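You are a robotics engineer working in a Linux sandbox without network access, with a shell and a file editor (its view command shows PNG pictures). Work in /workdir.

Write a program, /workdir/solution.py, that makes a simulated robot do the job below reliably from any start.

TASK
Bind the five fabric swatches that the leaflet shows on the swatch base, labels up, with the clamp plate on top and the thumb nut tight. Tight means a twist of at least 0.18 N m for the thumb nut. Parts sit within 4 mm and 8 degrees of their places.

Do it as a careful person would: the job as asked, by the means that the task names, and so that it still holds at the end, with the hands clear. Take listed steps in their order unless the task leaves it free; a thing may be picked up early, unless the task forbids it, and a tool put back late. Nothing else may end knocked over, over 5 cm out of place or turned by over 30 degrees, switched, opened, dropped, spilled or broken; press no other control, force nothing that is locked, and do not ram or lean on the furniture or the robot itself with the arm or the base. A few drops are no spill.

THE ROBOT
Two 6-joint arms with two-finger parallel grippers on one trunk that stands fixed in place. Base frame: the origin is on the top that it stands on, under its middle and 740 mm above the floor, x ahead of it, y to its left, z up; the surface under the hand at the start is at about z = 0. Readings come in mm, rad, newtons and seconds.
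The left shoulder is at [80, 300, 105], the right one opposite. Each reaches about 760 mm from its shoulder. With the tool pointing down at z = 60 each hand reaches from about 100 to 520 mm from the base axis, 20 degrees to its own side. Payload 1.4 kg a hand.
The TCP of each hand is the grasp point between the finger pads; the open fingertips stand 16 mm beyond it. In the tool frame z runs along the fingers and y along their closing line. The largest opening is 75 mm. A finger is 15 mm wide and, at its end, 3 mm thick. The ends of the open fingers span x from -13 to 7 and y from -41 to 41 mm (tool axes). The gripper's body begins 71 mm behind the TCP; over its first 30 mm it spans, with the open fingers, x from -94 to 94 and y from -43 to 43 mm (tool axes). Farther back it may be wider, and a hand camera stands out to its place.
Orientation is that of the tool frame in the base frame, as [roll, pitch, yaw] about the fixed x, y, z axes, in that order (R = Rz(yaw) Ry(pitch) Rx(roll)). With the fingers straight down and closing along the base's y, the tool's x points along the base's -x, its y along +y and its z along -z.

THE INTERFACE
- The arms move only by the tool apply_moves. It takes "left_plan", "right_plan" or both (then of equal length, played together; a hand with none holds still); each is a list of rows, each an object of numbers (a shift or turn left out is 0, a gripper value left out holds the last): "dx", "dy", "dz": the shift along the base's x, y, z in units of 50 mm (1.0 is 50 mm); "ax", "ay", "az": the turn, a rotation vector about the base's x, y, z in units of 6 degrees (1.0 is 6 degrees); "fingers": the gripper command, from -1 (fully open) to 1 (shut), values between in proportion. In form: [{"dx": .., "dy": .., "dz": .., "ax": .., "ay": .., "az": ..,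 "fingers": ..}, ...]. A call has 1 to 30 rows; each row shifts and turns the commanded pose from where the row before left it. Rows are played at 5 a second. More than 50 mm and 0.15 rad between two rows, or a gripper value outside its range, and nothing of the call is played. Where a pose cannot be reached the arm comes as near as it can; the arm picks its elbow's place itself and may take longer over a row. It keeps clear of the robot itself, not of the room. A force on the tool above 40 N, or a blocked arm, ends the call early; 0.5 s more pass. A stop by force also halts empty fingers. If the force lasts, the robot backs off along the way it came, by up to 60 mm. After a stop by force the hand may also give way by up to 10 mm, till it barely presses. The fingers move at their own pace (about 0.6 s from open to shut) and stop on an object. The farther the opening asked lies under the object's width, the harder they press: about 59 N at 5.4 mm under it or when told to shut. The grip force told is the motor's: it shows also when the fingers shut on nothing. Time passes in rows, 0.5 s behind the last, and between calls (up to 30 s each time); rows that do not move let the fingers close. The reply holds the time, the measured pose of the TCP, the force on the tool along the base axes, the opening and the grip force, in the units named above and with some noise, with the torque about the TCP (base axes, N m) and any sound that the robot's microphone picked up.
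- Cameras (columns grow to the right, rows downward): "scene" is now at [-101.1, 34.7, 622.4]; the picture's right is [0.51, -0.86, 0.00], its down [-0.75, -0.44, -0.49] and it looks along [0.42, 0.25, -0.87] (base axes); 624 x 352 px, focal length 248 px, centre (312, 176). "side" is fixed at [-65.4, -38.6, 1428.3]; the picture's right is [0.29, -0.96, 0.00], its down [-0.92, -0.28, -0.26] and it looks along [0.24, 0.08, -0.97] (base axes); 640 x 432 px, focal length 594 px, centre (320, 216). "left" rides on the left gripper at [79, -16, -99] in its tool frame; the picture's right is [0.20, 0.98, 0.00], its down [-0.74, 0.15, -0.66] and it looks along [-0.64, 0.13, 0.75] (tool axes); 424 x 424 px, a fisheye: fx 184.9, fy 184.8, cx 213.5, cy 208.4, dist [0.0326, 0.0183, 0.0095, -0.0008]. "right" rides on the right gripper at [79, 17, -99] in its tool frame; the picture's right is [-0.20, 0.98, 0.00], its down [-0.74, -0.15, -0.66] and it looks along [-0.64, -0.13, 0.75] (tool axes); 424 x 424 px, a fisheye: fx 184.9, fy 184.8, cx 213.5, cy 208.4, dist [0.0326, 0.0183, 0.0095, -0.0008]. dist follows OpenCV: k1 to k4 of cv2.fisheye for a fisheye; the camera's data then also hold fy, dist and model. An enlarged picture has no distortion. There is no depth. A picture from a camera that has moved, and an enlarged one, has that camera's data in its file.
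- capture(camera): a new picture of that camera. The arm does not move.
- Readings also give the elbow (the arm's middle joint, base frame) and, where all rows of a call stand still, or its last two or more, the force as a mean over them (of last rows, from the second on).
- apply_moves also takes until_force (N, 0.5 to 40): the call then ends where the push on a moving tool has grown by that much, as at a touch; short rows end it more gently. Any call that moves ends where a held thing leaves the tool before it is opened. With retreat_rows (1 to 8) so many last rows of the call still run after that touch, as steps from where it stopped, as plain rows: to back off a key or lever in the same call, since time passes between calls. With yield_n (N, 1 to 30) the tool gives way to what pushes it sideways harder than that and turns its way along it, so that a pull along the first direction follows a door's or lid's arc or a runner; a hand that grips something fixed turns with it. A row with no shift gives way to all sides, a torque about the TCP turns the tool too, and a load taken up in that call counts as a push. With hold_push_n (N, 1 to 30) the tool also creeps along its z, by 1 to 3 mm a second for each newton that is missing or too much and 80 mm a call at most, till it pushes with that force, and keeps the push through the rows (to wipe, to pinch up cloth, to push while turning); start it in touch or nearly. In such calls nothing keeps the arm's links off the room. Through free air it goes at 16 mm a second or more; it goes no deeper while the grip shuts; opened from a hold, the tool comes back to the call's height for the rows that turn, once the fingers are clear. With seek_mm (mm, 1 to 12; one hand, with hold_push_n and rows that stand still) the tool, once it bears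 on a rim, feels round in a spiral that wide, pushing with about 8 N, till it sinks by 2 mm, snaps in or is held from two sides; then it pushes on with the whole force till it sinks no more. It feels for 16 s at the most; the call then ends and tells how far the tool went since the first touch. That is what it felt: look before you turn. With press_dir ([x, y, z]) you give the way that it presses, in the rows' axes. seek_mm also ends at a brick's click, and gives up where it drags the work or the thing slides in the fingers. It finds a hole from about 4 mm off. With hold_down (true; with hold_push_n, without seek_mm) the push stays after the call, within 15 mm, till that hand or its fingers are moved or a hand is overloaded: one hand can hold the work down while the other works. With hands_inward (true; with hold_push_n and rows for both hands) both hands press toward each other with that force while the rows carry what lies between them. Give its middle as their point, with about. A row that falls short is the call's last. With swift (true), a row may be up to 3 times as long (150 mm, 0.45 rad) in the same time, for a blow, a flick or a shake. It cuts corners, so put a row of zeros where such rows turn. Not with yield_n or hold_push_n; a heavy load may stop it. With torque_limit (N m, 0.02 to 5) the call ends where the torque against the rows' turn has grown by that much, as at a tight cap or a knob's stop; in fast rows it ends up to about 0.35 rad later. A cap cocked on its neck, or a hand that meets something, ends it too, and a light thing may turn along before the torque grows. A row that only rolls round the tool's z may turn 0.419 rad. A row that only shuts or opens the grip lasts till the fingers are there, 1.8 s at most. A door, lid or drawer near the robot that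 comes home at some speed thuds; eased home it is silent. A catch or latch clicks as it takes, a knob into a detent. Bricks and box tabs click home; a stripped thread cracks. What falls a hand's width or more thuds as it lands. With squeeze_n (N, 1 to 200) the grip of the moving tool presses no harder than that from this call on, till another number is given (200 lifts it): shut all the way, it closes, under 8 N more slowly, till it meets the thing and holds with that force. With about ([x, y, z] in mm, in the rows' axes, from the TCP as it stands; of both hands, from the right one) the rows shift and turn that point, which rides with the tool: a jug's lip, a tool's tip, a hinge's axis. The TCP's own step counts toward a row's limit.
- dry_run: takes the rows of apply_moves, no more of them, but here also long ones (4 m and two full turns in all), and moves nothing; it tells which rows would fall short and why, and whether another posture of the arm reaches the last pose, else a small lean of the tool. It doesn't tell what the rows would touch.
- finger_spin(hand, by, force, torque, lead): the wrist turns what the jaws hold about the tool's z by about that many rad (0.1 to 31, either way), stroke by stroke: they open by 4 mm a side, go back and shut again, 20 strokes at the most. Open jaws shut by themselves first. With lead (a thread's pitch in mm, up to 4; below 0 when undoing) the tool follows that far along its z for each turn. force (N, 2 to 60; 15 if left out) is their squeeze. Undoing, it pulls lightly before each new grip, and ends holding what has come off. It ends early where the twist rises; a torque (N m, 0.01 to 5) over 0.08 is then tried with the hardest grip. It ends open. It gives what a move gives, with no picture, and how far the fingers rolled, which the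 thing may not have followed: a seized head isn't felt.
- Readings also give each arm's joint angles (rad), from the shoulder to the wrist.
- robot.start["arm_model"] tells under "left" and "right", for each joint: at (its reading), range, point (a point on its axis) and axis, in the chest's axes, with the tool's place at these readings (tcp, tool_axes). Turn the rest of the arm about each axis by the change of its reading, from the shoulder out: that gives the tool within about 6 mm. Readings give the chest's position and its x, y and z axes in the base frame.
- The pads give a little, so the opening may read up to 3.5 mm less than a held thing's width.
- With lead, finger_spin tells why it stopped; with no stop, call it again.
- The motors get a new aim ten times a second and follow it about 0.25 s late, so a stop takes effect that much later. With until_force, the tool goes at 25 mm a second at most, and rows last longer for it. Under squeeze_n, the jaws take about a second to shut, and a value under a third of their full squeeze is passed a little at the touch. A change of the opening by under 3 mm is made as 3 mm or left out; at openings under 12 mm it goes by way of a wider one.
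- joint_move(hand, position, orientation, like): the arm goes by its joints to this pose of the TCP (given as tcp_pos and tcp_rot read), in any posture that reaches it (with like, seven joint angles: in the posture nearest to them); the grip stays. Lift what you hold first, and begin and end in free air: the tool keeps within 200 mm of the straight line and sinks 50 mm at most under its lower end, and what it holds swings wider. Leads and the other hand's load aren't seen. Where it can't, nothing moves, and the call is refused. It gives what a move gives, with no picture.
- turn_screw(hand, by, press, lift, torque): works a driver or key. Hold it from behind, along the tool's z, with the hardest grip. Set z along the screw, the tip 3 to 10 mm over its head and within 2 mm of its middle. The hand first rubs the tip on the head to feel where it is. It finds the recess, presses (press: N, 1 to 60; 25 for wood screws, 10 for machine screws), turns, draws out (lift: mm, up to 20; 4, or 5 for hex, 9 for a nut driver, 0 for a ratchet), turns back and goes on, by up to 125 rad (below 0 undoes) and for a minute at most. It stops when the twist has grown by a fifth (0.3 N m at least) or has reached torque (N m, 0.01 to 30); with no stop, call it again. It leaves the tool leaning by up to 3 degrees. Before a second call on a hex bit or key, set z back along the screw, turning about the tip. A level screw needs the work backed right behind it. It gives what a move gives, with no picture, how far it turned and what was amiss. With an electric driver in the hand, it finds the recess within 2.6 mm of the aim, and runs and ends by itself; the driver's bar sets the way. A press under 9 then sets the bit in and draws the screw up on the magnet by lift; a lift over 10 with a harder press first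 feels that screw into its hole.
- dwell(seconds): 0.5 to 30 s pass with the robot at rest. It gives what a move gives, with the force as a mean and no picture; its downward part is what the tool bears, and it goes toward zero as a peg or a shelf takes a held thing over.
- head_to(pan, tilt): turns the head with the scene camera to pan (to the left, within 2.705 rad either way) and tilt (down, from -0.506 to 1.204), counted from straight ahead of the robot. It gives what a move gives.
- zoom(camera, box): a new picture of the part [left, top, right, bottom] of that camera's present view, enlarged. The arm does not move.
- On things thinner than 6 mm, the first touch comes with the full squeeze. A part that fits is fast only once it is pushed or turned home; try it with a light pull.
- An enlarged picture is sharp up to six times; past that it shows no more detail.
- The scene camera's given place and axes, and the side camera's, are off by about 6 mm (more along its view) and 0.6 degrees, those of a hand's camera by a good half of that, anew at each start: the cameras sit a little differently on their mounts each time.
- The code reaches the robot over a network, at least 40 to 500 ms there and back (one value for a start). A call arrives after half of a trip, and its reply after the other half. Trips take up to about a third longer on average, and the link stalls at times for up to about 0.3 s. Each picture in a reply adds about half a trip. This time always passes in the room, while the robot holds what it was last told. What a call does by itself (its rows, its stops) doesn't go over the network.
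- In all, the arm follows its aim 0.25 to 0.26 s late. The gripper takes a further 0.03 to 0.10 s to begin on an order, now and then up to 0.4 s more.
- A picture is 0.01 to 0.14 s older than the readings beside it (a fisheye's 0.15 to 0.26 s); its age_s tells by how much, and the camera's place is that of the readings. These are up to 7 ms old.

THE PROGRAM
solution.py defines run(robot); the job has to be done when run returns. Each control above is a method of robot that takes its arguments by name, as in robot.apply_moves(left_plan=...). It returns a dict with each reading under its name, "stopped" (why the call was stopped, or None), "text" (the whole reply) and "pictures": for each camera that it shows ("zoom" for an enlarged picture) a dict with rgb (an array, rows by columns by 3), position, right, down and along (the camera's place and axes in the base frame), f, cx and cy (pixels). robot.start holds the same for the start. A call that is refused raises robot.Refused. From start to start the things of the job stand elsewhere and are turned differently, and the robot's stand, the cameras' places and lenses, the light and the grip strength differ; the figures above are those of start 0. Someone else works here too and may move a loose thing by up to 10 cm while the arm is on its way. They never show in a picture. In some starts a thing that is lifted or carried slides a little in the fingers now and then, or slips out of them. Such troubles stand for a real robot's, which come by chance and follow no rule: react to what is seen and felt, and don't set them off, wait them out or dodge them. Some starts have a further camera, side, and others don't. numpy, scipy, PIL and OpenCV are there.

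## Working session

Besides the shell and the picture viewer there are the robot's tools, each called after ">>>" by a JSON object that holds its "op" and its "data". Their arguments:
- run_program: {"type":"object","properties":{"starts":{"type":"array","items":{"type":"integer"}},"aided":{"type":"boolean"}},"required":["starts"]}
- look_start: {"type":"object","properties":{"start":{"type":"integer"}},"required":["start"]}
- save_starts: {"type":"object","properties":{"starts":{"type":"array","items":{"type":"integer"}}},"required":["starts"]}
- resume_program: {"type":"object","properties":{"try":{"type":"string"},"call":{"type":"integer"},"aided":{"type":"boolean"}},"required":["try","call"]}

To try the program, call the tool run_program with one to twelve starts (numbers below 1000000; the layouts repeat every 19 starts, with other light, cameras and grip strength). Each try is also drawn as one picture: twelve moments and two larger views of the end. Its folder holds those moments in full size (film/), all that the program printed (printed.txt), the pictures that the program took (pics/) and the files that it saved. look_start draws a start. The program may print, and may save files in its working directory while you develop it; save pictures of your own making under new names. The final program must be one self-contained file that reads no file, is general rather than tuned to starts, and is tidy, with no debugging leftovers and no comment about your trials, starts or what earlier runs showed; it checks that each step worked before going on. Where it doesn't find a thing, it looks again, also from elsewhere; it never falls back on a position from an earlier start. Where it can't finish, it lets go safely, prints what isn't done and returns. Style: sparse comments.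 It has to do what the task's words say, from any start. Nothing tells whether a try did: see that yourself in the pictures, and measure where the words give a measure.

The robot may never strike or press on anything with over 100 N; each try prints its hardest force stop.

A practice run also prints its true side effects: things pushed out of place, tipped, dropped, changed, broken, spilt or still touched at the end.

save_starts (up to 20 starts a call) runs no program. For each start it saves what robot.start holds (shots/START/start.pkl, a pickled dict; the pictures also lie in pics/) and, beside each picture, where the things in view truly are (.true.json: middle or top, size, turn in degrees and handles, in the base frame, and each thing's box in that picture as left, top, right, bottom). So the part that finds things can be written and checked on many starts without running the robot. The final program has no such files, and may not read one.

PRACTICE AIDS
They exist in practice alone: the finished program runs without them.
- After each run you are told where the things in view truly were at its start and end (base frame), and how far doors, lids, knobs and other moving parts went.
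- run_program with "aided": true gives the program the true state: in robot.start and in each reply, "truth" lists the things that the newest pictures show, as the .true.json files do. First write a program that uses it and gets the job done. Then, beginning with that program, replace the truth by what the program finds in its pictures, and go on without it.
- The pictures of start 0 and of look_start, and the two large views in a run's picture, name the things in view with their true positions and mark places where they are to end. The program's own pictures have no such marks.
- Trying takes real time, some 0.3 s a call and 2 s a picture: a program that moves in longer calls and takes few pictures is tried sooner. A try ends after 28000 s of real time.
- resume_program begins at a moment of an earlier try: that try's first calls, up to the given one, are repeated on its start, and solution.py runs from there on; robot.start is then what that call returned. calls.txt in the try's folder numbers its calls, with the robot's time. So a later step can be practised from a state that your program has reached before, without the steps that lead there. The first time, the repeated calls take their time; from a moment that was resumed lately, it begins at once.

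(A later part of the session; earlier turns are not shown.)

View /workdir/tmp/m1.png

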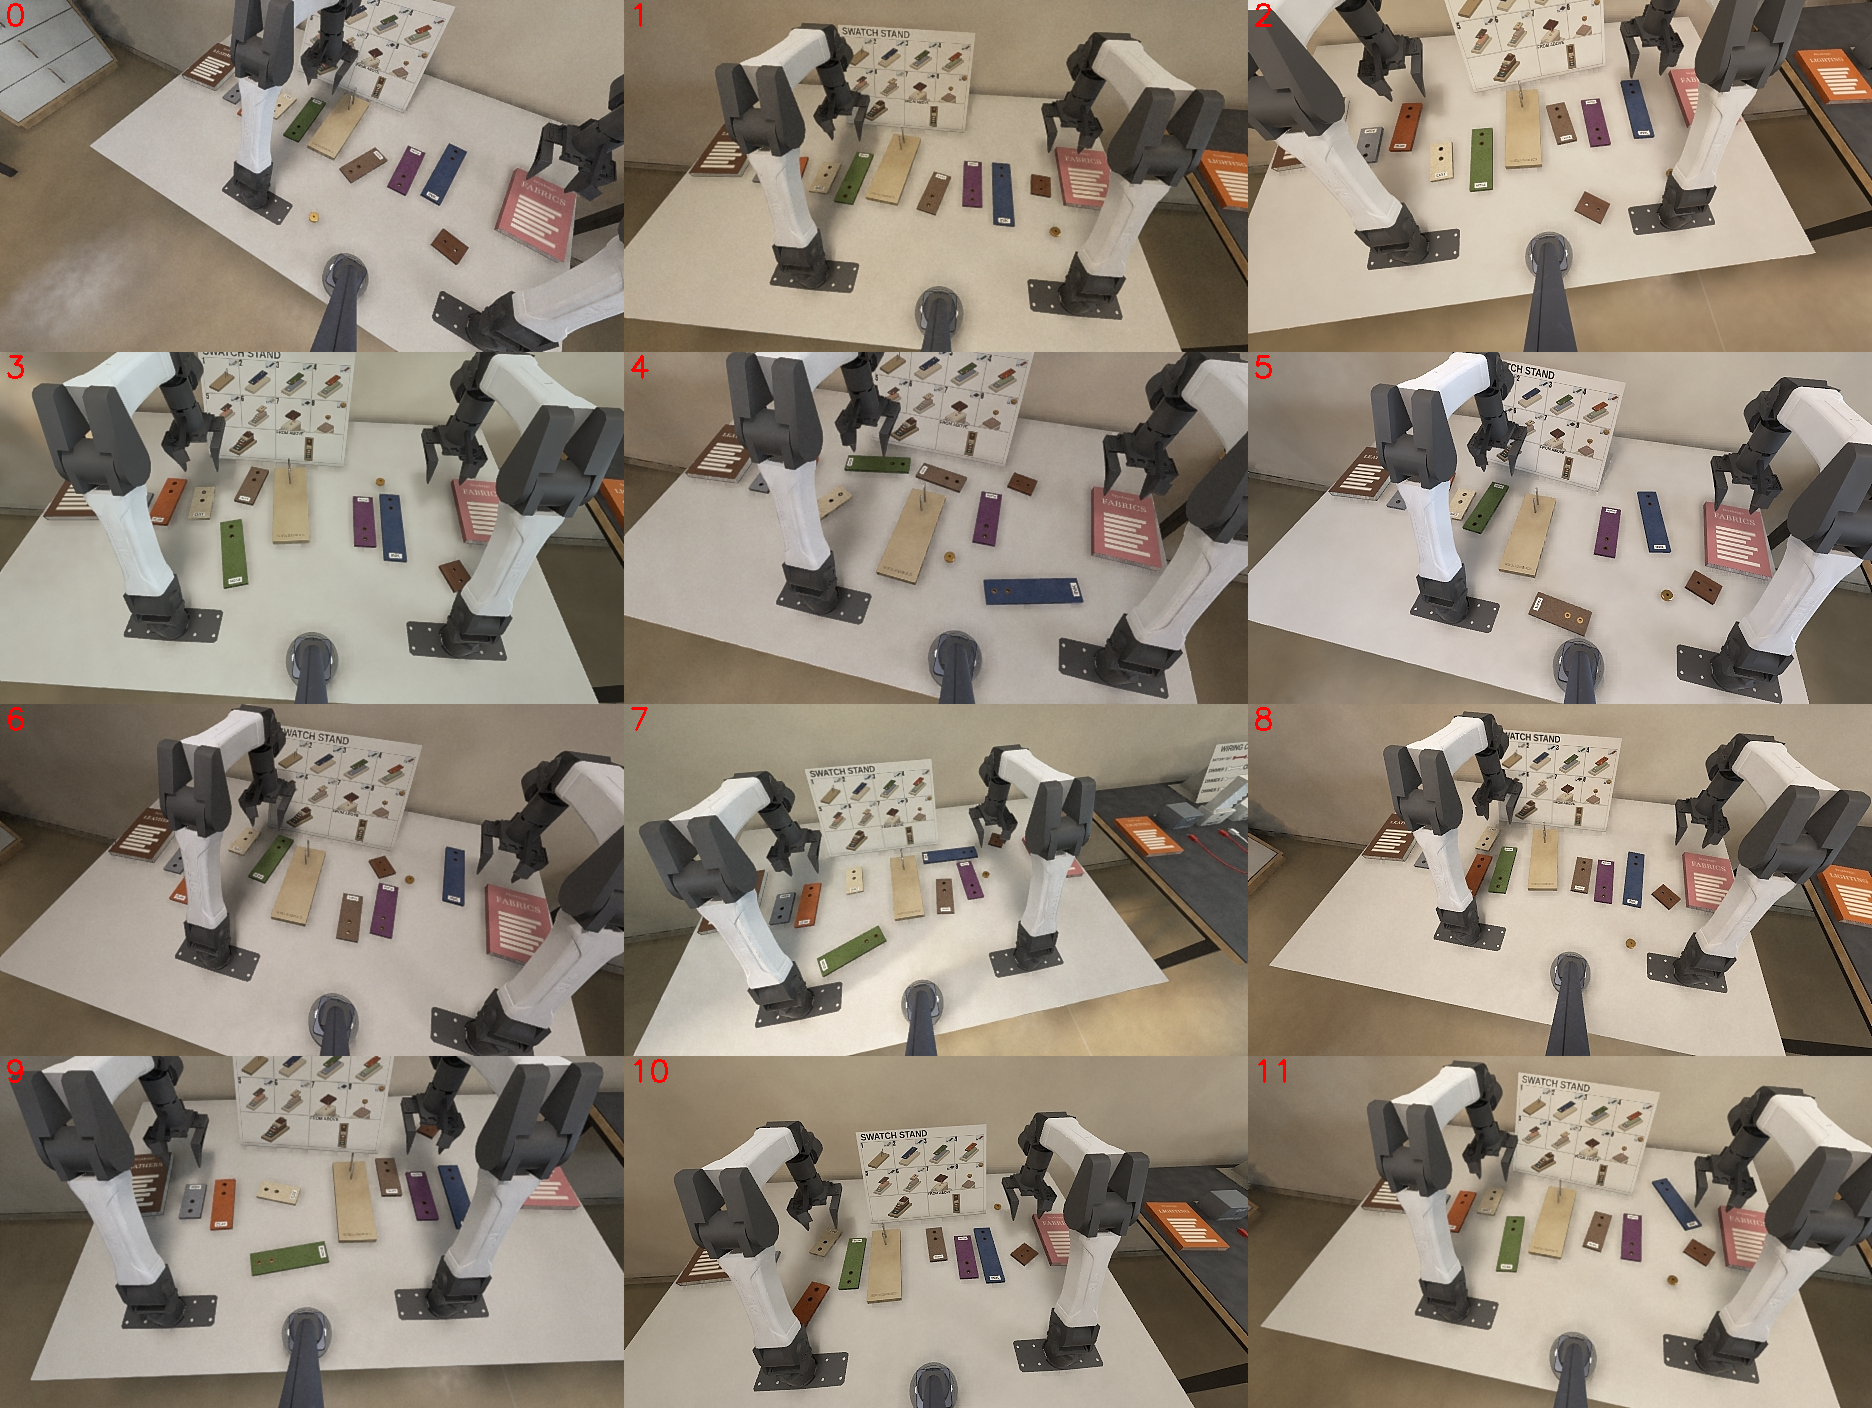

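View /workdir/tmp/m2.png

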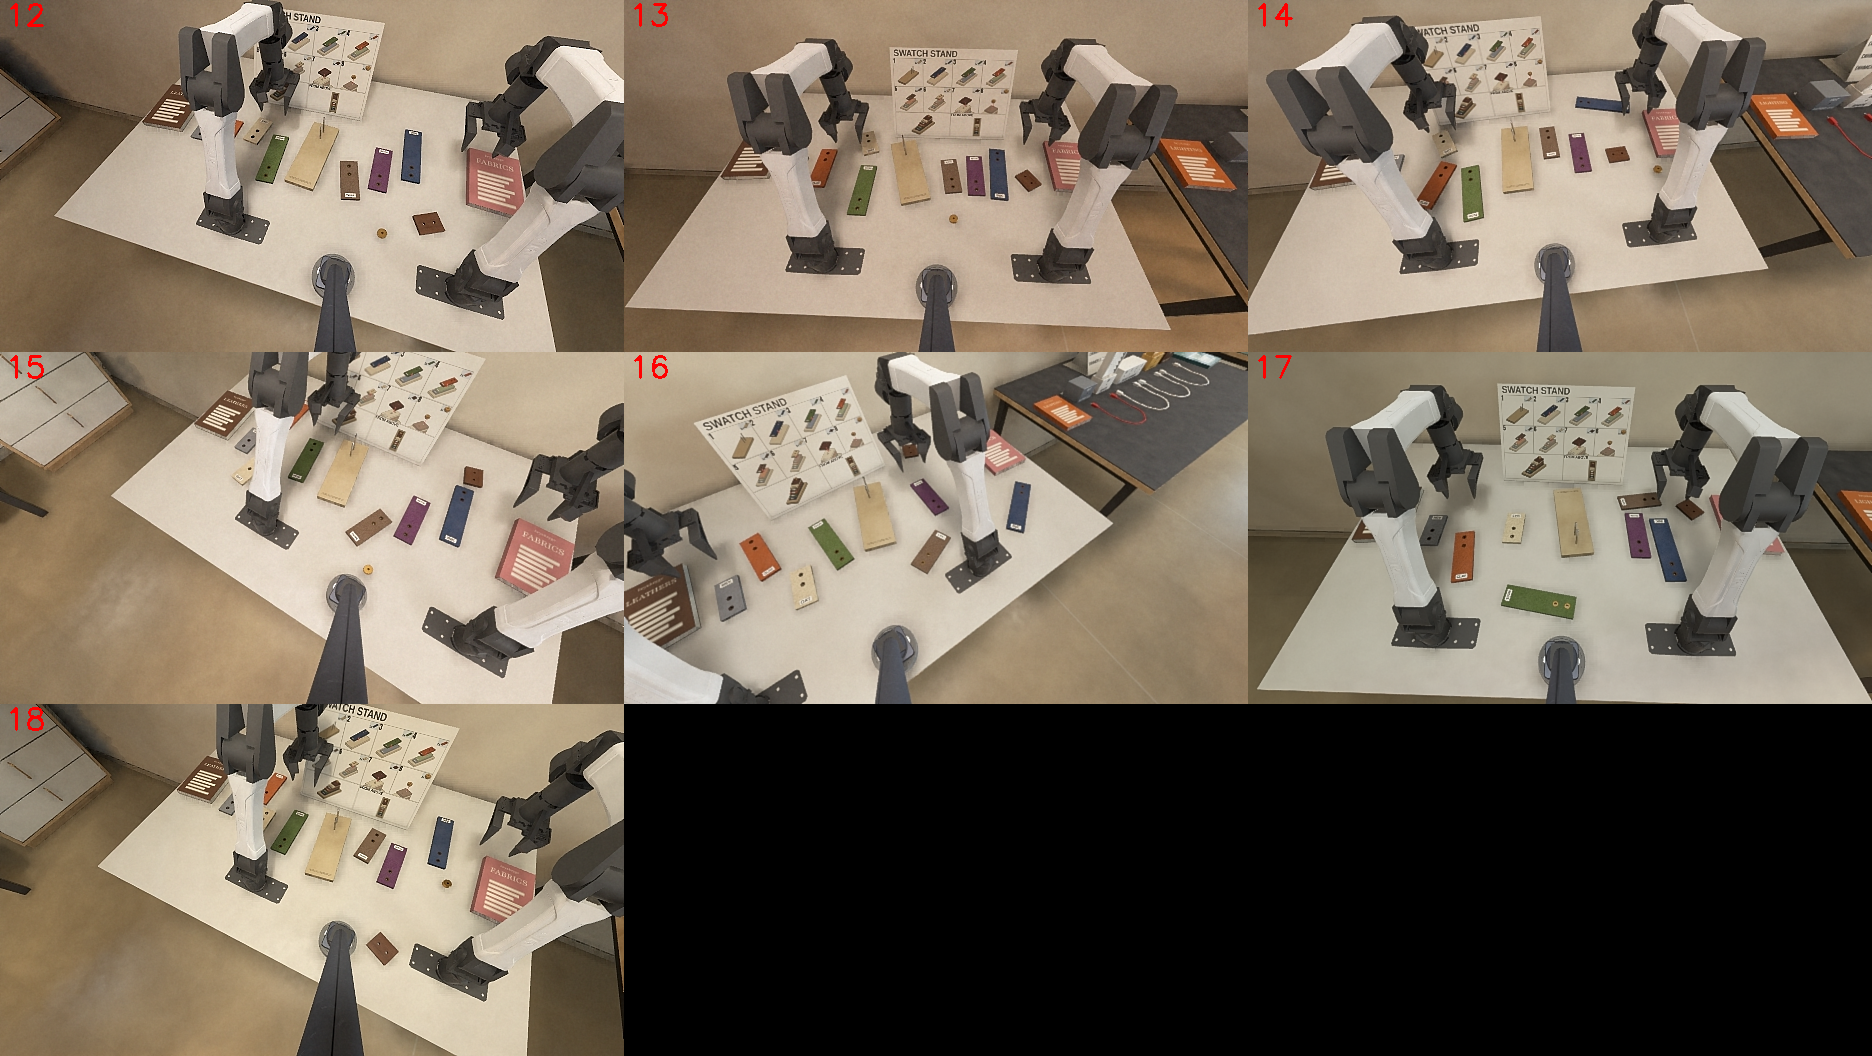

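```bash
cd /workdir; cat > solution.py <<'E'
import numpy as np, cv2, json
def proj(c,p):
    d=np.array(p,float)-c['position']
    return c['cx']+c['f']*d@c['right']/(d@c['along']), c['cy']+c['f']*d@c['down']/(d@c['along'])
def run(robot):
    T={t['name']:t for t in robot.start['truth']}
    print(robot.start['truth'])
    c=robot.start['pictures']['scene']
    def z(p,w,name,cam='scene'):
        u,v=proj(robot.start['pictures'][cam],p)
        r=robot.zoom(camera=cam,box=[int(u-w),int(v-w*0.75),int(u+w),int(v+w*0.75)])
        q=r['pictures']['zoom']
        print(name,{k:(v.shape if k=='rgb' else v) for k,v in q.items()}, r['time_s'] if 'time_s' in r else r.keys())
        cv2.imwrite(f'z_{name}.png',q['rgb'][:,:,::-1])
    z(T['leaflet']['centre'],80,'leaflet')
    p=np.array(T['leaflet']['centre'])
    z(p+[30,100,50],45,'leaf1');z(p+[30,-100,50],45,'leaf2');z(p+[-40,100,-60],45,'leaf3');z(p+[-40,-100,-60],45,'leaf4')
    z(T['swatch base']['centre'],50,'base')
    z(T['thumb nut']['centre'],25,'nut')
    z(T['clamp plate']['centre'],25,'plate')
    z(T['green swatch']['centre'],50,'green')
    z(T['swatch base']['centre'],50,'base_side','side')
E
```

```text
(no output)
```

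>>> {"op": "run_program", "data": {"starts": [17], "aided": true}}

```text
start 17: the program ran to its end; ended at 2 s after 10 calls; force stops 0; side effects: none; picture: runs/003_start17/film.png
truly, at the start (base frame, mm): swatch base middle [401.0, -23.0, 44.0], turned 97.0 degrees; blue swatch middle [309.0, -298.0, 5.0], turned 92.0 degrees; green swatch middle [140.0, 60.0, 5.0], turned 171.0 degrees; orange swatch middle [268.0, 286.0, 5.0], turned -80.0 degrees; brown swatch middle [489.0, -247.0, 5.0], turned -170.0 degrees; cream swatch middle [368.0, 154.0, 5.0], turned 89.0 degrees; clamp plate middle [458.0, -405.0, 5.0], turned 123.0 degrees; thumb nut middle [181.0, -438.0, 7.0], turned -138.0 degrees; purple swatch middle [354.0, -220.0, 5.0], turned 90.0 degrees; grey swatch middle [354.0, 400.0, 5.0], turned 90.0 degrees; brown catalogue middle [414.0, 555.0, 9.0], turned -86.0 degrees; pink catalogue middle [404.0, -555.0, 9.0], turned -93.0 degrees; leaflet middle [666.0, 7.0, 133.0], turned -92.0 degrees
truly, at the end (base frame, mm): swatch base middle [401.0, -23.0, 44.0], turned 97.0 degrees; blue swatch middle [309.0, -298.0, 5.0], turned 92.0 degrees; green swatch middle [140.0, 60.0, 5.0], turned 171.0 degrees; orange swatch middle [268.0, 286.0, 5.0], turned -80.0 degrees; brown swatch middle [489.0, -247.0, 5.0], turned -170.0 degrees; cream swatch middle [368.0, 154.0, 5.0], turned 89.0 degrees; clamp plate middle [458.0, -405.0, 5.0], turned 123.0 degrees; thumb nut middle [181.0, -438.0, 7.0], turned -138.0 degrees; purple swatch middle [354.0, -220.0, 5.0], turned 90.0 degrees; grey swatch middle [354.0, 400.0, 5.0], turned 90.0 degrees; brown catalogue middle [414.0, 555.0, 9.0], turned -86.0 degrees; pink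 catalogue middle [404.0, -555.0, 9.0], turned -93.0 degrees; leaflet middle [666.0, 7.0, 133.0], turned -92.0 degrees
. , 631.5]), 'right': array([ 0.0259, -0.9997,  0.    ]), 'down': array([-0.8062, -0.0209, -0.5912]), 'along': array([ 0.591 ,  0.0153, -0.8065]), 'f': 1323.4, 'cx': 446.6, 'cy': 548.7, 'age_s': 0.029, 'rgb': (352, 624, 3)} dict_keys(['stopped', 'text', '5.18 times; it has an f, cx and cy of its own', 'truth', 'pictures'])
leaf4 {'position': array([-83.2,   2. , 631.5]), 'right': array([ 0.0259, -0.9997,  0.    ]), 'down': array([-0.8062, -0.0209, -0.5912]), 'along': array([ 0.591 ,  0.0153, -0.8065]), 'f': 1323.4, 'cx': 141.2, 'cy': 543.5, 'age_s': 0.042, 'rgb': (352, 624, 3)} dict_keys(['stopped', 'text', '5.18 times; it has an f, cx and cy of its own', 'truth', 'pictures'])
base {'position': array([-83.2,   2. , 631.5]), 'right': array([ 0.0259, -0.9997,  0.    ]), 'down': array([-0.8062, -0.0209, -0.5912]), 'along': array([ 0.591 ,  0.0153, -0.8065]), 'f': 1199.9, 'cx': 255.7, 'cy': 244.1, 'age_s': 0.035, 'rgb': (352, 624, 3)} dict_keys(['stopped', 'text', '4.69 times; it has an f, cx and cy of its own', 'truth', 'pictures'])
nut {'position': array([-83.2,   2. , 631.5]), 'right': array([ 0.0259, -0.9997,  0.    ]), 'down': array([-0.8062, -0.0209, -0.5912]), 'along': array([ 0.591 ,  0.0153, -0.8065]), 'f': 2432.2, 'cx': -1343.4, 'cy': -437.6, 'age_s': 0.041, 'rgb': (352, 624, 3)} dict_keys(['stopped', 'text', '9.51 times; it has an f, cx and cy of its own', 'truth', 'pictures'])
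plate {'position': array([-83.2,   2. , 631.5]), 'right': array([ 0.0259, -0.9997,  0.    ]), 'down': array([-0.8062, -0.0209, -0.5912]), 'along': array([ 0.591 ,  0.0153, -0.8065]), 'f': 2432.2, 'cx': -934.3, 'cy': 352.0, 'age_s': 0.024, 'rgb': (352, 624, 3)} dict_keys(['stopped', 'text', '9.51 times; it has an f, cx and cy of its own', 'truth', 'pictures'])
green {'position': array([-83.2,   2. , 631.5]), 'right': array([ 0.0259, -0.9997,  0.    ]), 'down': array([-0.8062, -0.0209, -0.5912]), 'along': array([ 0.591 ,  0.0153, -0.8065]), 'f': 1199.9, 'cx': 410.6, 'cy': -178.3, 'age_s': 0.027, 'rgb': (352, 624, 3)} dict_keys(['stopped', 'text', '4.69 times; it has an f, cx and cy of its own', 'truth', 'pictures'])
base_side {'position': array([  59.8, -192.8, 1076.3]), 'right': array([ 0.3189, -0.9478,  0.    ]), 'down': array([-0.9152, -0.3079, -0.2599]), 'along': array([ 0.2463,  0.0829, -0.9656]), 'f': 2686.5, 'cx': 452.5, 'cy': 455.0, 'age_s': 0.022, 'rgb': (432, 640, 3)} dict_keys(['stopped', 'text', '5.76 times; it has an f, cx and cy of its own', 'truth', 'pictures'])
```

```bash
cd /workdir; ls -R runs/003_start17 | head -60; cat runs/003_start17/calls.txt; head -c 2500 runs/003_start17/printed.txt; cat > tools/mont.py <<'E'
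import sys,cv2,numpy as np
def mont(ims,cols,names=None):
    h=max(i.shape[0] for i in ims);w=max(i.shape[1] for i in ims)
    rows=(len(ims)+cols-1)//cols
    M=np.zeros((rows*h,cols*w,3),np.uint8)
    for k,i in enumerate(ims):
        i=i.copy()
        if i.ndim==2:i=cv2.cvtColor(i,cv2.COLOR_GRAY2BGR)
        if names: cv2.putText(i,names[k],(4,14),0,0.5,(0,0,255),1)
        M[k//cols*h:k//cols*h+i.shape[0],k%cols*w:k%cols*w+i.shape[1]]=i
    return M
if __name__=='__main__':
    out,cols,*fs=sys.argv[1:]
    cv2.imwrite(out,mont([cv2.imread(f) for f in fs],int(cols),[f.split('/')[-1] for f in fs]))
E
cd runs/003_start17; python3 ../../tools/mont.py ../../tmp/a.png 2 $(find . -name 'z_leaf[1-4].png'|sort); python3 ../../tools/mont.py ../../tmp/b.png 2 $(find . -name 'z_*.png'|grep -v 'leaf[1-4]'|sort)
```

```text
runs/003_start17:
calls.txt
film
film.png
pics
printed.txt
solution.py
z_base.png
z_base_side.png
z_green.png
z_leaf1.png
z_leaf2.png
z_leaf3.png
z_leaf4.png
z_leaflet.png
z_nut.png
z_plate.png

runs/003_start17/film:
00_0s.png
01_0s.png
02_0s.png
03_0s.png
04_0s.png
05_0s.png
06_2s.png
07_2s.png
08_2s.png
09_2s.png
10_2s.png
11_2s.png

runs/003_start17/pics:
000_left.json
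000_left.png
000_right.json
000_right.png
000_scene.json
000_scene.png
000_side.json
000_side.png
001_zoom.json
001_zoom.png
002_zoom.json
002_zoom.png
003_zoom.json
003_zoom.png
004_zoom.json
004_zoom.png
005_zoom.json
005_zoom.png
006_zoom.json
006_zoom.png
007_zoom.json
007_zoom.png
008_zoom.json
008_zoom.png
009_zoom.json
009_zoom.png
010_zoom.json
1 0.1 s zoom
2 0.3 s zoom
3 0.5 s zoom
4 0.6 s zoom
5 0.8 s zoom
6 0.9 s zoom
7 1.2 s zoom
8 1.3 s zoom
9 1.5 s zoom
10 1.7 s zoom
[{'name': 'swatch base', 'centre': [401.0, -23.0, 44.0], 'size': [94.0, 255.0, 87.0], 'yaw': 97.0, 'tilt': 0, 'foot_top_z': [0.0, 87.0]}, {'name': 'blue swatch', 'centre': [309.0, -298.0, 5.0], 'size': [56.0, 210.0, 10.0], 'yaw': 92.0, 'tilt': 0, 'foot_top_z': [0.0, 10.0]}, {'name': 'green swatch', 'centre': [140.0, 60.0, 5.0], 'size': [56.0, 185.0, 10.0], 'yaw': 171.0, 'tilt': 0, 'foot_top_z': [0.0, 10.0]}, {'name': 'orange swatch', 'centre': [268.0, 286.0, 5.0], 'size': [56.0, 160.0, 10.0], 'yaw': -80.0, 'tilt': 0, 'foot_top_z': [0.0, 10.0]}, {'name': 'brown swatch', 'centre': [489.0, -247.0, 5.0], 'size': [56.0, 135.0, 10.0], 'yaw': -170.0, 'tilt': 0, 'foot_top_z': [0.0, 10.0]}, {'name': 'cream swatch', 'centre': [368.0, 154.0, 5.0], 'size': [56.0, 110.0, 10.0], 'yaw': 89.0, 'tilt': 0, 'foot_top_z': [0.0, 10.0]}, {'name': 'clamp plate', 'centre': [458.0, -405.0, 5.0], 'size': [56.0, 70.0, 10.0], 'yaw': 123.0, 'tilt': 0, 'foot_top_z': [0.0, 10.0]}, {'name': 'thumb nut', 'centre': [181.0, -438.0, 7.0], 'size': [26.0, 26.0, 14.0], 'yaw': -138.0, 'tilt': 0, 'foot_top_z': [0.0, 14.0]}, {'name': 'purple swatch', 'centre': [354.0, -220.0, 5.0], 'size': [56.0, 160.0, 10.0], 'yaw': 90.0, 'tilt': 0, 'foot_top_z': [0.0, 10.0]}, {'name': 'grey swatch', 'centre': [354.0, 400.0, 5.0], 'size': [56.0, 110.0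, 10.0], 'yaw': 90.0, 'tilt': 0, 'foot_top_z': [0.0, 10.0]}, {'name': 'brown catalogue', 'centre': [414.0, 555.0, 9.0], 'size': [148.0, 210.0, 18.0], 'yaw': -86.0, 'tilt': 0, 'foot_top_z': [0.0, 18.0]}, {'name': 'pink catalogue', 'centre': [404.0, -555.0, 9.0], 'size': [148.0, 210.0, 18.0], 'yaw': -93.0, 'tilt': 0, 'foot_top_z': [0.0, 18.0]}, {'name': 'leaflet', 'centre': [666.0, 7.0, 133.0], 'size': [420.0, 193.0, 265.0], 'yaw': -92.0, 'tilt': 0, 'foot_top_z': [0.0, 265.0]}]
leaflet {'position': array([-83.2,   2. , 631.5]), 'right': array([ 0.0259, -0.9997,  0.    ]), 'down': array([-0.8062, -0.0209, -0.5912]), 'along': array([ 0.591 ,  0.0153, -0.8065]), 'f': 749.9, 'cx': 300.3, 'cy': 451.7, 'age_s': 0.03, 'rgb': (352, 624, 3)} dict_keys(['stopped', 'text', '2.93 times; it has an f, cx and cy of its own', 'truth', 'pictures'])
leaf1 {'position': array([-83.2,   2. , 631.5]), 'right': array([ 0.0259, -0.9997,  0.    ]), 'down': array([-0.8062, -0.0209, -0.5912]), 'along': array([ 0.591 ,  0.0153, -0.8065]), 'f': 1323.4, 'cx': 451.8, 'cy': 766.1, 'age_s': 0.043, 'rgb': (352, 624, 3)} dict_keys(['stopped', 'text', '5.18 times; it has an f, cx and cy of its own', 'tru
```

View /workdir/tmp/a.png

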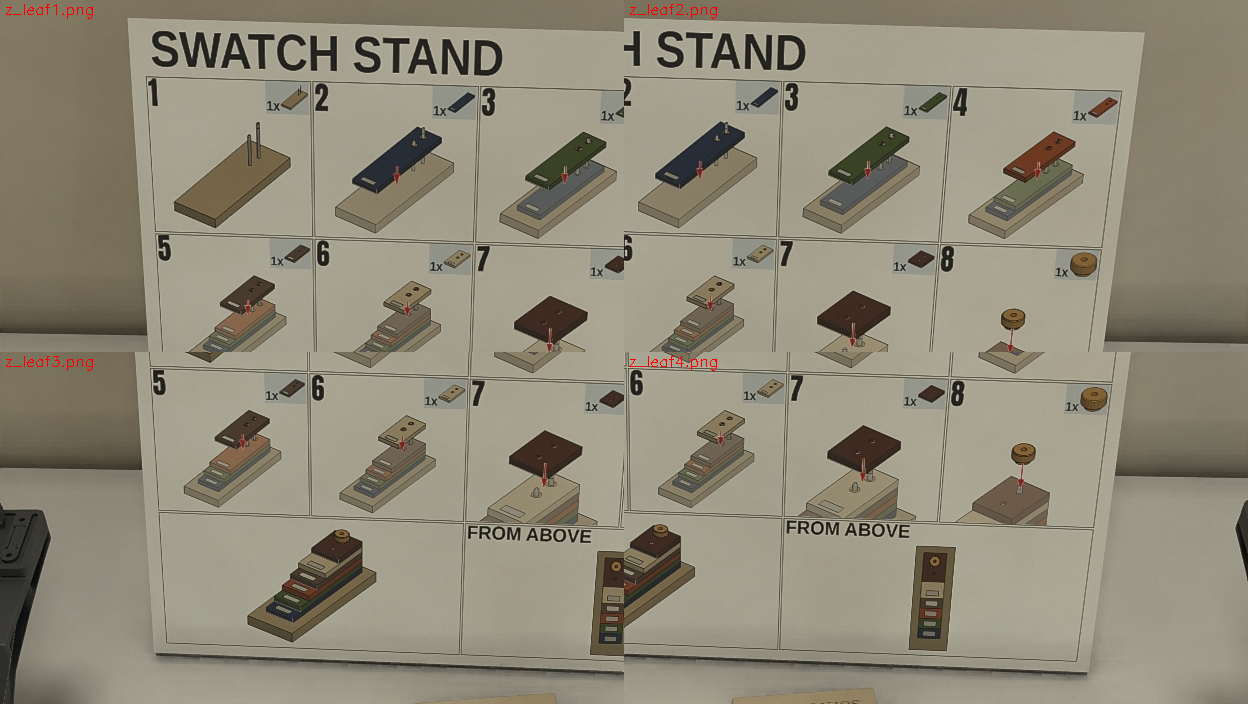

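View /workdir/tmp/b.png

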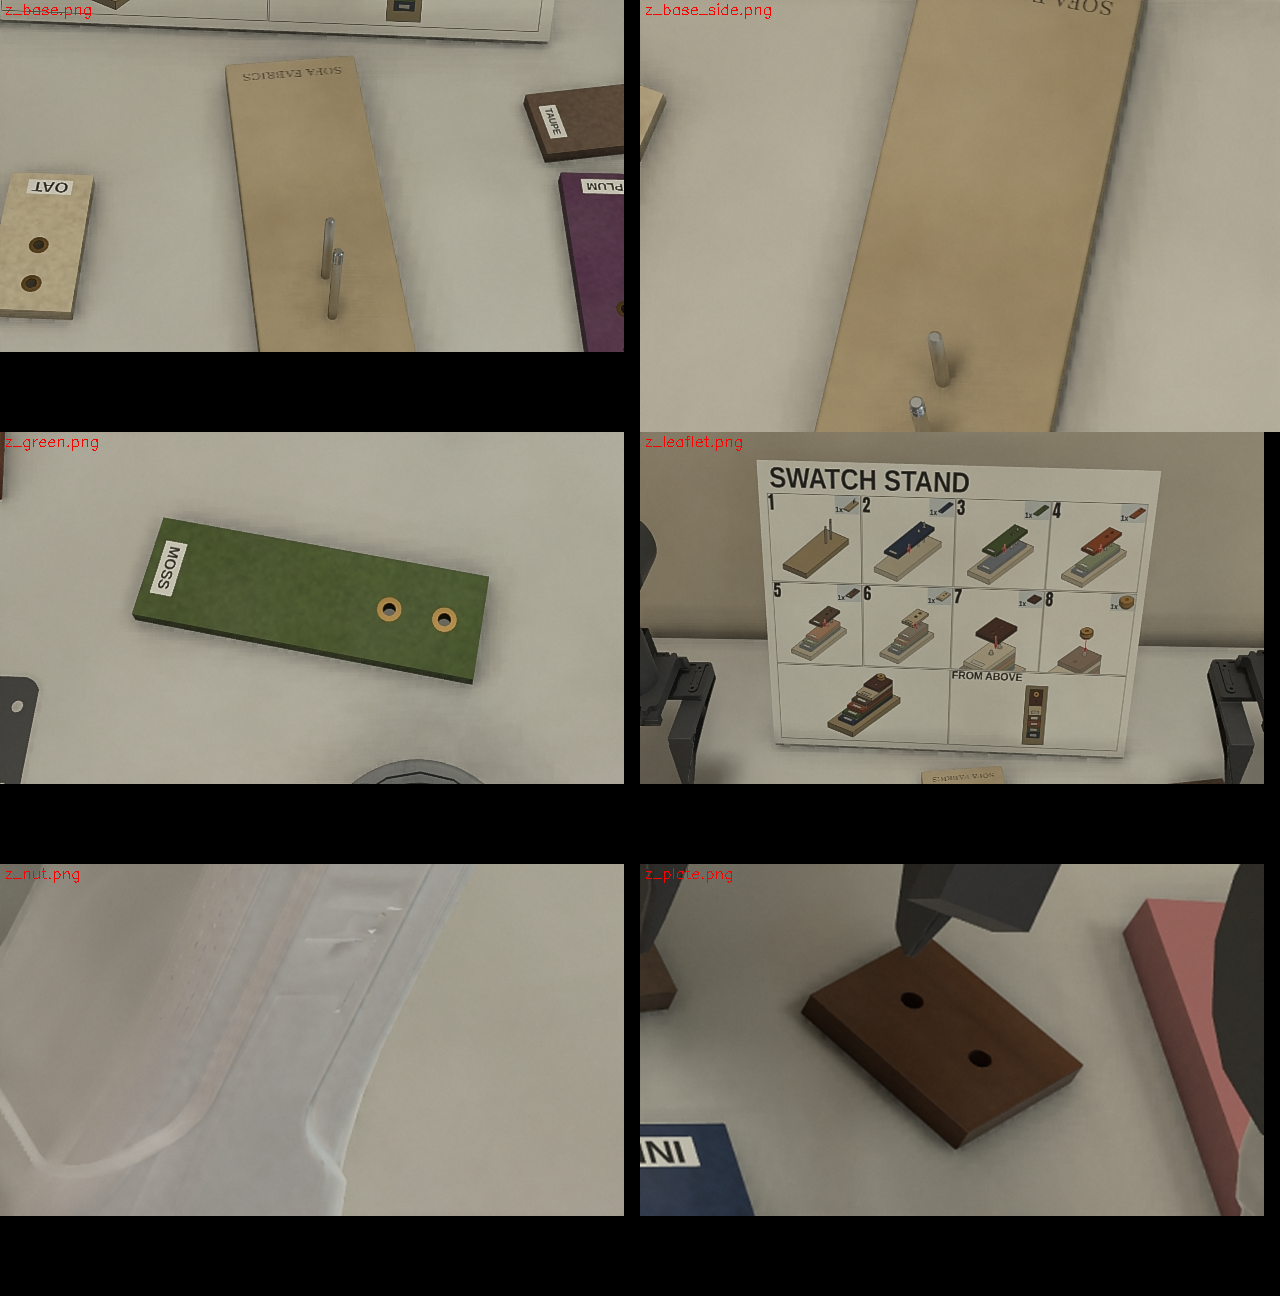

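```bash
cd /workdir; cat > tools/kin0.py <<'E'
import pickle,numpy as np
from scipy.spatial.transform import Rotation as Rot
for s in (0,1,5):
  d=pickle.load(open(f'shots/{s}/start.pkl','rb'))
  for h in ('left','right'):
    m=d['arm_model'][h]
    P=np.array(m['point'],float);A=np.array(m['axis'],float);at=np.array(m['at'])
    tcp=np.array(m['tcp']);R=np.array(m['tool_axes']).T
    # go to canonical q
    q=np.array([0,0,0,np.pi/2,np.pi/2,np.pi/2,0])
    for i in range(7):
        if np.linalg.norm(A[i])<.5: continue
        r=Rot.from_rotvec(A[i]/np.linalg.norm(A[i])*(q[i]-at[i])).as_matrix()
        P[i+1:]=(P[i+1:]-P[i])@r.T+P[i];A[i+1:]=A[i+1:]@r.T
        tcp=r@(tcp-P[i])+P[i];R=r@R
    print(s,h);print(np.round(P,1).tolist(),np.round(A,3).tolist(),np.round(tcp,1),np.round(R,3).tolist())
E
python3 tools/kin0.py
```

```text
0 left
[[60.0, 300.0, -40.9], [80.0, 300.0, 0.0], [80.0, 300.0, 0.0], [80.0, 300.0, 264.1], [325.0, 300.0, 324.0], [364.5, 300.0, 250.0], [325.0, 300.0, 214.8]] [[0.0, 0.0, -1.0], [-0.0, 1.0, 0.0], [0.0, 0.0, 0.0], [-0.0, 1.0, -0.0], [-0.0, 1.0, -0.0], [1.0, 0.0, -0.0], [0.0, 0.0, 1.0]] [280.9 300.   83.8] [[-1.0, 0.0, -0.0], [-0.0, 1.0, -0.0], [0.0, 0.0, -1.0]]
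0 right
[[60.0, -300.0, -40.9], [80.0, -300.0, 0.0], [80.0, -300.0, 0.0], [80.0, -300.0, 264.0], [324.9, -300.0, 324.1], [364.5, -300.0, 250.1], [325.0, -300.0, 214.8]] [[0.0, 0.0, 1.0], [-0.0, 1.0, 0.0], [0.0, 0.0, 0.0], [-0.0, 1.0, -0.0], [-0.0, 1.0, -0.0], [-1.0, -0.0, -0.0], [0.0, 0.0, -1.0]] [ 281.  -300.    83.7] [[-1.0, -0.0, 0.0], [-0.0, 1.0, 0.0], [-0.0, 0.0, -1.0]]
1 left
[[60.0, 300.0, -40.9], [80.0, 300.0, 0.0], [80.0, 300.0, 0.0], [80.0, 300.0, 264.0], [325.0, 299.9, 324.0], [364.4, 299.9, 250.0], [325.0, 299.9, 214.7]] [[0.0, 0.0, -1.0], [0.0, 1.0, 0.0], [0.0, 0.0, 0.0], [0.0, 1.0, -0.0], [0.0, 1.0, -0.0], [1.0, -0.0, 0.0], [-0.0, 0.0, 1.0]] [281.  299.9  83.7] [[-1.0, 0.0, 0.0], [0.0, 1.0, -0.0], [-0.0, -0.0, -1.0]]
1 right
[[60.0, -300.0, -40.9], [80.0, -300.0, 0.0], [80.0, -300.0, 0.0], [79.9, -300.0, 264.1], [324.9, -300.0, 324.1], [364.4, -300.0, 250.0], [325.0, -300.0, 214.8]] [[0.0, 0.0, 1.0], [-0.0, 1.0, 0.0], [0.0, 0.0, 0.0], [-0.0, 1.0, -0.0], [-0.0, 1.0, -0.0], [-1.0, -0.0, 0.0], [-0.0, -0.0, -1.0]] [ 281.  -300.    83.7] [[-1.0, 0.0, -0.0], [0.0, 1.0, -0.0], [0.0, -0.0, -1.0]]
5 left
[[60.0, 300.0, -40.9], [80.0, 300.0, 0.0], [80.0, 300.0, 0.0], [80.0, 300.0, 264.0], [325.0, 299.9, 324.0], [364.5, 299.9, 250.0], [325.0, 300.0, 214.7]] [[0.0, 0.0, -1.0], [0.0, 1.0, 0.0], [0.0, 0.0, 0.0], [0.0, 1.0, -0.0], [0.0, 1.0, -0.0], [1.0, -0.0, 0.0], [-0.0, -0.0, 1.0]] [281.  300.   83.7] [[-1.0, 0.0, 0.0], [0.0, 1.0, 0.0], [0.0, 0.0, -1.0]]
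5 right
[[60.0, -300.0, -40.9], [80.0, -300.0, 0.0], [80.0, -300.0, 0.0], [79.9, -300.0, 264.0], [325.0, -300.0, 324.0], [364.5, -300.0, 250.1], [325.0, -300.0, 214.7]] [[0.0, 0.0, 1.0], [-0.0, 1.0, 0.0], [0.0, 0.0, 0.0], [-0.0, 1.0, 0.0], [-0.0, 1.0, 0.0], [-1.0, -0.0, -0.0], [0.0, 0.0, -1.0]] [ 281.  -300.    83.8] [[-1.0, -0.0, 0.0], [-0.0, 1.0, 0.0], [-0.0, 0.0, -1.0]]
```

```bash
cd /workdir; cat > solution.py <<'E'
import numpy as np, cv2, json
from scipy.spatial.transform import Rotation as Rot
def run(robot):
    def show(r,tag):
        print(tag,r.get('time_s'),r['left_tcp_pos'],r['left_tcp_rot'],r['left_contact_force'],r['left_width'],r['stopped'],list(r.get('pictures',{})))
    show(robot.start,'start')
    r=robot.apply_moves(left_plan=[{}]*2);show(r,'zero');print(r['text'])
    for i in range(3):
        r=robot.apply_moves(left_plan=[{}]*2);show(r,'zero')
    r=robot.apply_moves(left_plan=[{'dx':-0.5,'dy':-0.1}]*2);show(r,'-50,-10')
    r=robot.dwell(seconds=1);show(r,'dwell')
    for i in range(6):
        r=robot.apply_moves(left_plan=[{'dy':0.02}]);show(r,'+1y')
    for i in range(6):
        r=robot.apply_moves(left_plan=[{'dy':-0.02}]);show(r,'-1y')
    for i in range(6):
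        r=robot.apply_moves(left_plan=[{'dx':0.02}]);show(r,'+1x')
    for i in range(6):
        r=robot.apply_moves(left_plan=[{'dx':-0.02}]);show(r,'-1x')
    for i in range(6):
        r=robot.apply_moves(left_plan=[{'dz':0.02}]);show(r,'+1z')
    for i in range(6):
        r=robot.apply_moves(left_plan=[{'dz':-0.02}]);show(r,'-1z')
    r=robot.apply_moves(left_plan=[{'dz':-0.5}]*2);show(r,'-50z')
    r=robot.capture(camera='left');print(r['text'],r.keys())
    for b in ([112,112,312,312],[0,0,424,424],[160,60,260,160],[100,150,330,250],[177,170,247,240]):
        r=robot.zoom(camera='left',box=b);print(r['text'],{k:(v.shape if k=='rgb' else v) for k,v in r['pictures']['zoom'].items()})
    r=robot.dry_run(left_plan=[{'dx':1}]*6);print(r)
    r=robot.dry_run(left_plan=[{'az':5}]*6);print(r)
    r=robot.head_to(pan=0,tilt=1.1);print(r['text'],list(r['pictures']))
    r=robot.joint_move(hand='left',position=[200,450,200],orientation=[3.14159,0,3.14159+0.8]);print(r['text'])
    r=robot.dwell(seconds=1);show(r,'dwell')
    r=robot.apply_moves(left_plan=[{}]*2);show(r,'zero')
E
```

```text
(no output)
```

>>> {"op": "run_program", "data": {"starts": [1], "aided": true}}

```text
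start 1: the program crashed; ended at 51 s after 53 calls; force stops 0; side effects: none; picture: runs/004_start1/film.png
truly, at the start (base frame, mm): swatch base middle [392.0, 166.0, 44.0], turned -98.0 degrees; blue swatch middle [330.0, -156.0, 5.0], turned -91.0 degrees; green swatch middle [345.0, 281.0, 5.0], turned 85.0 degrees; orange swatch middle [322.0, 467.0, 5.0], turned -84.0 degrees; brown swatch middle [311.0, 39.0, 5.0], turned 75.0 degrees; cream swatch middle [334.0, 368.0, 5.0], turned -94.0 degrees; clamp plate middle [363.0, -270.0, 5.0], turned 83.0 degrees; thumb nut middle [217.0, -285.0, 7.0], turned -3.0 degrees; pink catalogue middle [404.0, -405.0, 9.0], turned -93.0 degrees; purple swatch middle [354.0, -70.0, 5.0], turned 90.0 degrees; grey swatch middle [354.0, 550.0, 5.0], turned 90.0 degrees; leaflet middle [665.0, 166.0, 133.0], turned -91.0 degrees; brown catalogue middle [414.0, 705.0, 9.0], turned -86.0 degrees
truly, at the end (base frame, mm): swatch base middle [392.0, 166.0, 44.0], turned -98.0 degrees; blue swatch middle [330.0, -156.0, 5.0], turned -91.0 degrees; green swatch middle [345.0, 281.0, 5.0], turned 85.0 degrees; orange swatch middle [322.0, 467.0, 5.0], turned -84.0 degrees; brown swatch middle [311.0, 39.0, 5.0], turned 75.0 degrees; cream swatch middle [334.0, 368.0, 5.0], turned -94.0 degrees; clamp plate middle [363.0, -270.0, 5.0], turned 83.0 degrees; thumb nut middle [217.0, -285.0, 7.0], turned -3.0 degrees; pink catalogue middle [404.0, -405.0, 9.0], turned -93.0 degrees; purple swatch middle [354.0, -70.0, 5.0], turned 90.0 degrees; grey swatch middle [354.0, 550.0, 5.0], turned 90.0 degrees; leaflet middle [665.0, 166.0, 133.0], turned -91.0 degrees; brown catalogue middle [414.0, 705.0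, 9.0], turned -86.0 degrees
': [0.0, 10.0]}, {'name': 'cream swatch', 'centre': [334.0, 368.0, 5.0], 'size': [56.0, 110.0, 10.0], 'yaw': -94.0, 'tilt': 0, 'foot_top_z': [0.0, 10.0]}, {'name': 'clamp plate', 'centre': [363.0, -270.0, 5.0], 'size': [56.0, 70.0, 10.0], 'yaw': 83.0, 'tilt': 0, 'foot_top_z': [0.0, 10.0]}, {'name': 'thumb nut', 'centre': [217.0, -285.0, 7.0], 'size': [26.0, 26.0, 14.0], 'yaw': -3.0, 'tilt': 0, 'foot_top_z': [0.0, 14.0]}, {'name': 'pink catalogue', 'centre': [404.0, -405.0, 9.0], 'size': [148.0, 210.0, 18.0], 'yaw': -93.0, 'tilt': 0, 'foot_top_z': [0.0, 18.0]}, {'name': 'purple swatch', 'centre': [354.0, -70.0, 5.0], 'size': [56.0, 160.0, 10.0], 'yaw': 90.0, 'tilt': 0, 'foot_top_z': [0.0, 10.0]}, {'name': 'grey swatch', 'centre': [354.0, 550.0, 5.0], 'size': [56.0, 110.0, 10.0], 'yaw': 90.0, 'tilt': 0, 'foot_top_z': [0.0, 10.0]}, {'name': 'leaflet', 'centre': [665.0, 166.0, 133.0], 'size': [420.0, 193.0, 265.0], 'yaw': -91.0, 'tilt': 0, 'foot_top_z': [0.0, 265.0]}, {'name': 'brown catalogue', 'centre': [414.0, 705.0, 9.0], 'size': [148.0, 210.0, 18.0], 'yaw': -86.0, 'tilt': 0, 'foot_top_z': [0.0, 18.0]}], 'pictures': {}}
time_s: 50.9
left_tcp_pos: [348.0, 287.1, 70.9]
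left_tcp_rot: [-3.133, 0.007, -3.14]
left_contact_force: [0.1, -0.5, 1.4]
left_torque: [0.01, 0.05, -0.02]
left_width: 74.9
left_finger_force: 0.0
left_joint angles: [0.035, 0.243, 0.0, 1.768, 1.126, 1.562, 0.037]
left_elbow: [142.8, 297.0, 361.0]
right_tcp_pos: [399.7, -297.2, 130.8]
right_tcp_rot: [3.135, 0.007, 3.133]
right_contact_force: [0.1, -0.3, 0.2]
right_torque: [-0.02, 0.03, -0.03]
right_width: 74.9
right_finger_force: 0.1
right_joint angles: [0.003, 0.435, 0.0, 1.271, 1.429, 1.564, 0.012]
right_elbow: [191.1, -300.0, 345.0]
chest position: [0.0, -0.0, 105.0]
chest axes: [[1.0, 0.0, 0.0], [0.0, 1.0, 0.0], [0.0, 0.0, 1.0]]
head pan, tilt: [0.0, 1.098] []
Traceback (most recent call last):
  File "solution.py", line 31, in run
    r=robot.joint_move(hand='left',position=[200,450,200],orientation=[3.14159,0,3.14159+0.8]);print(r['text'])
Refused: it found no way there; nothing moved
```

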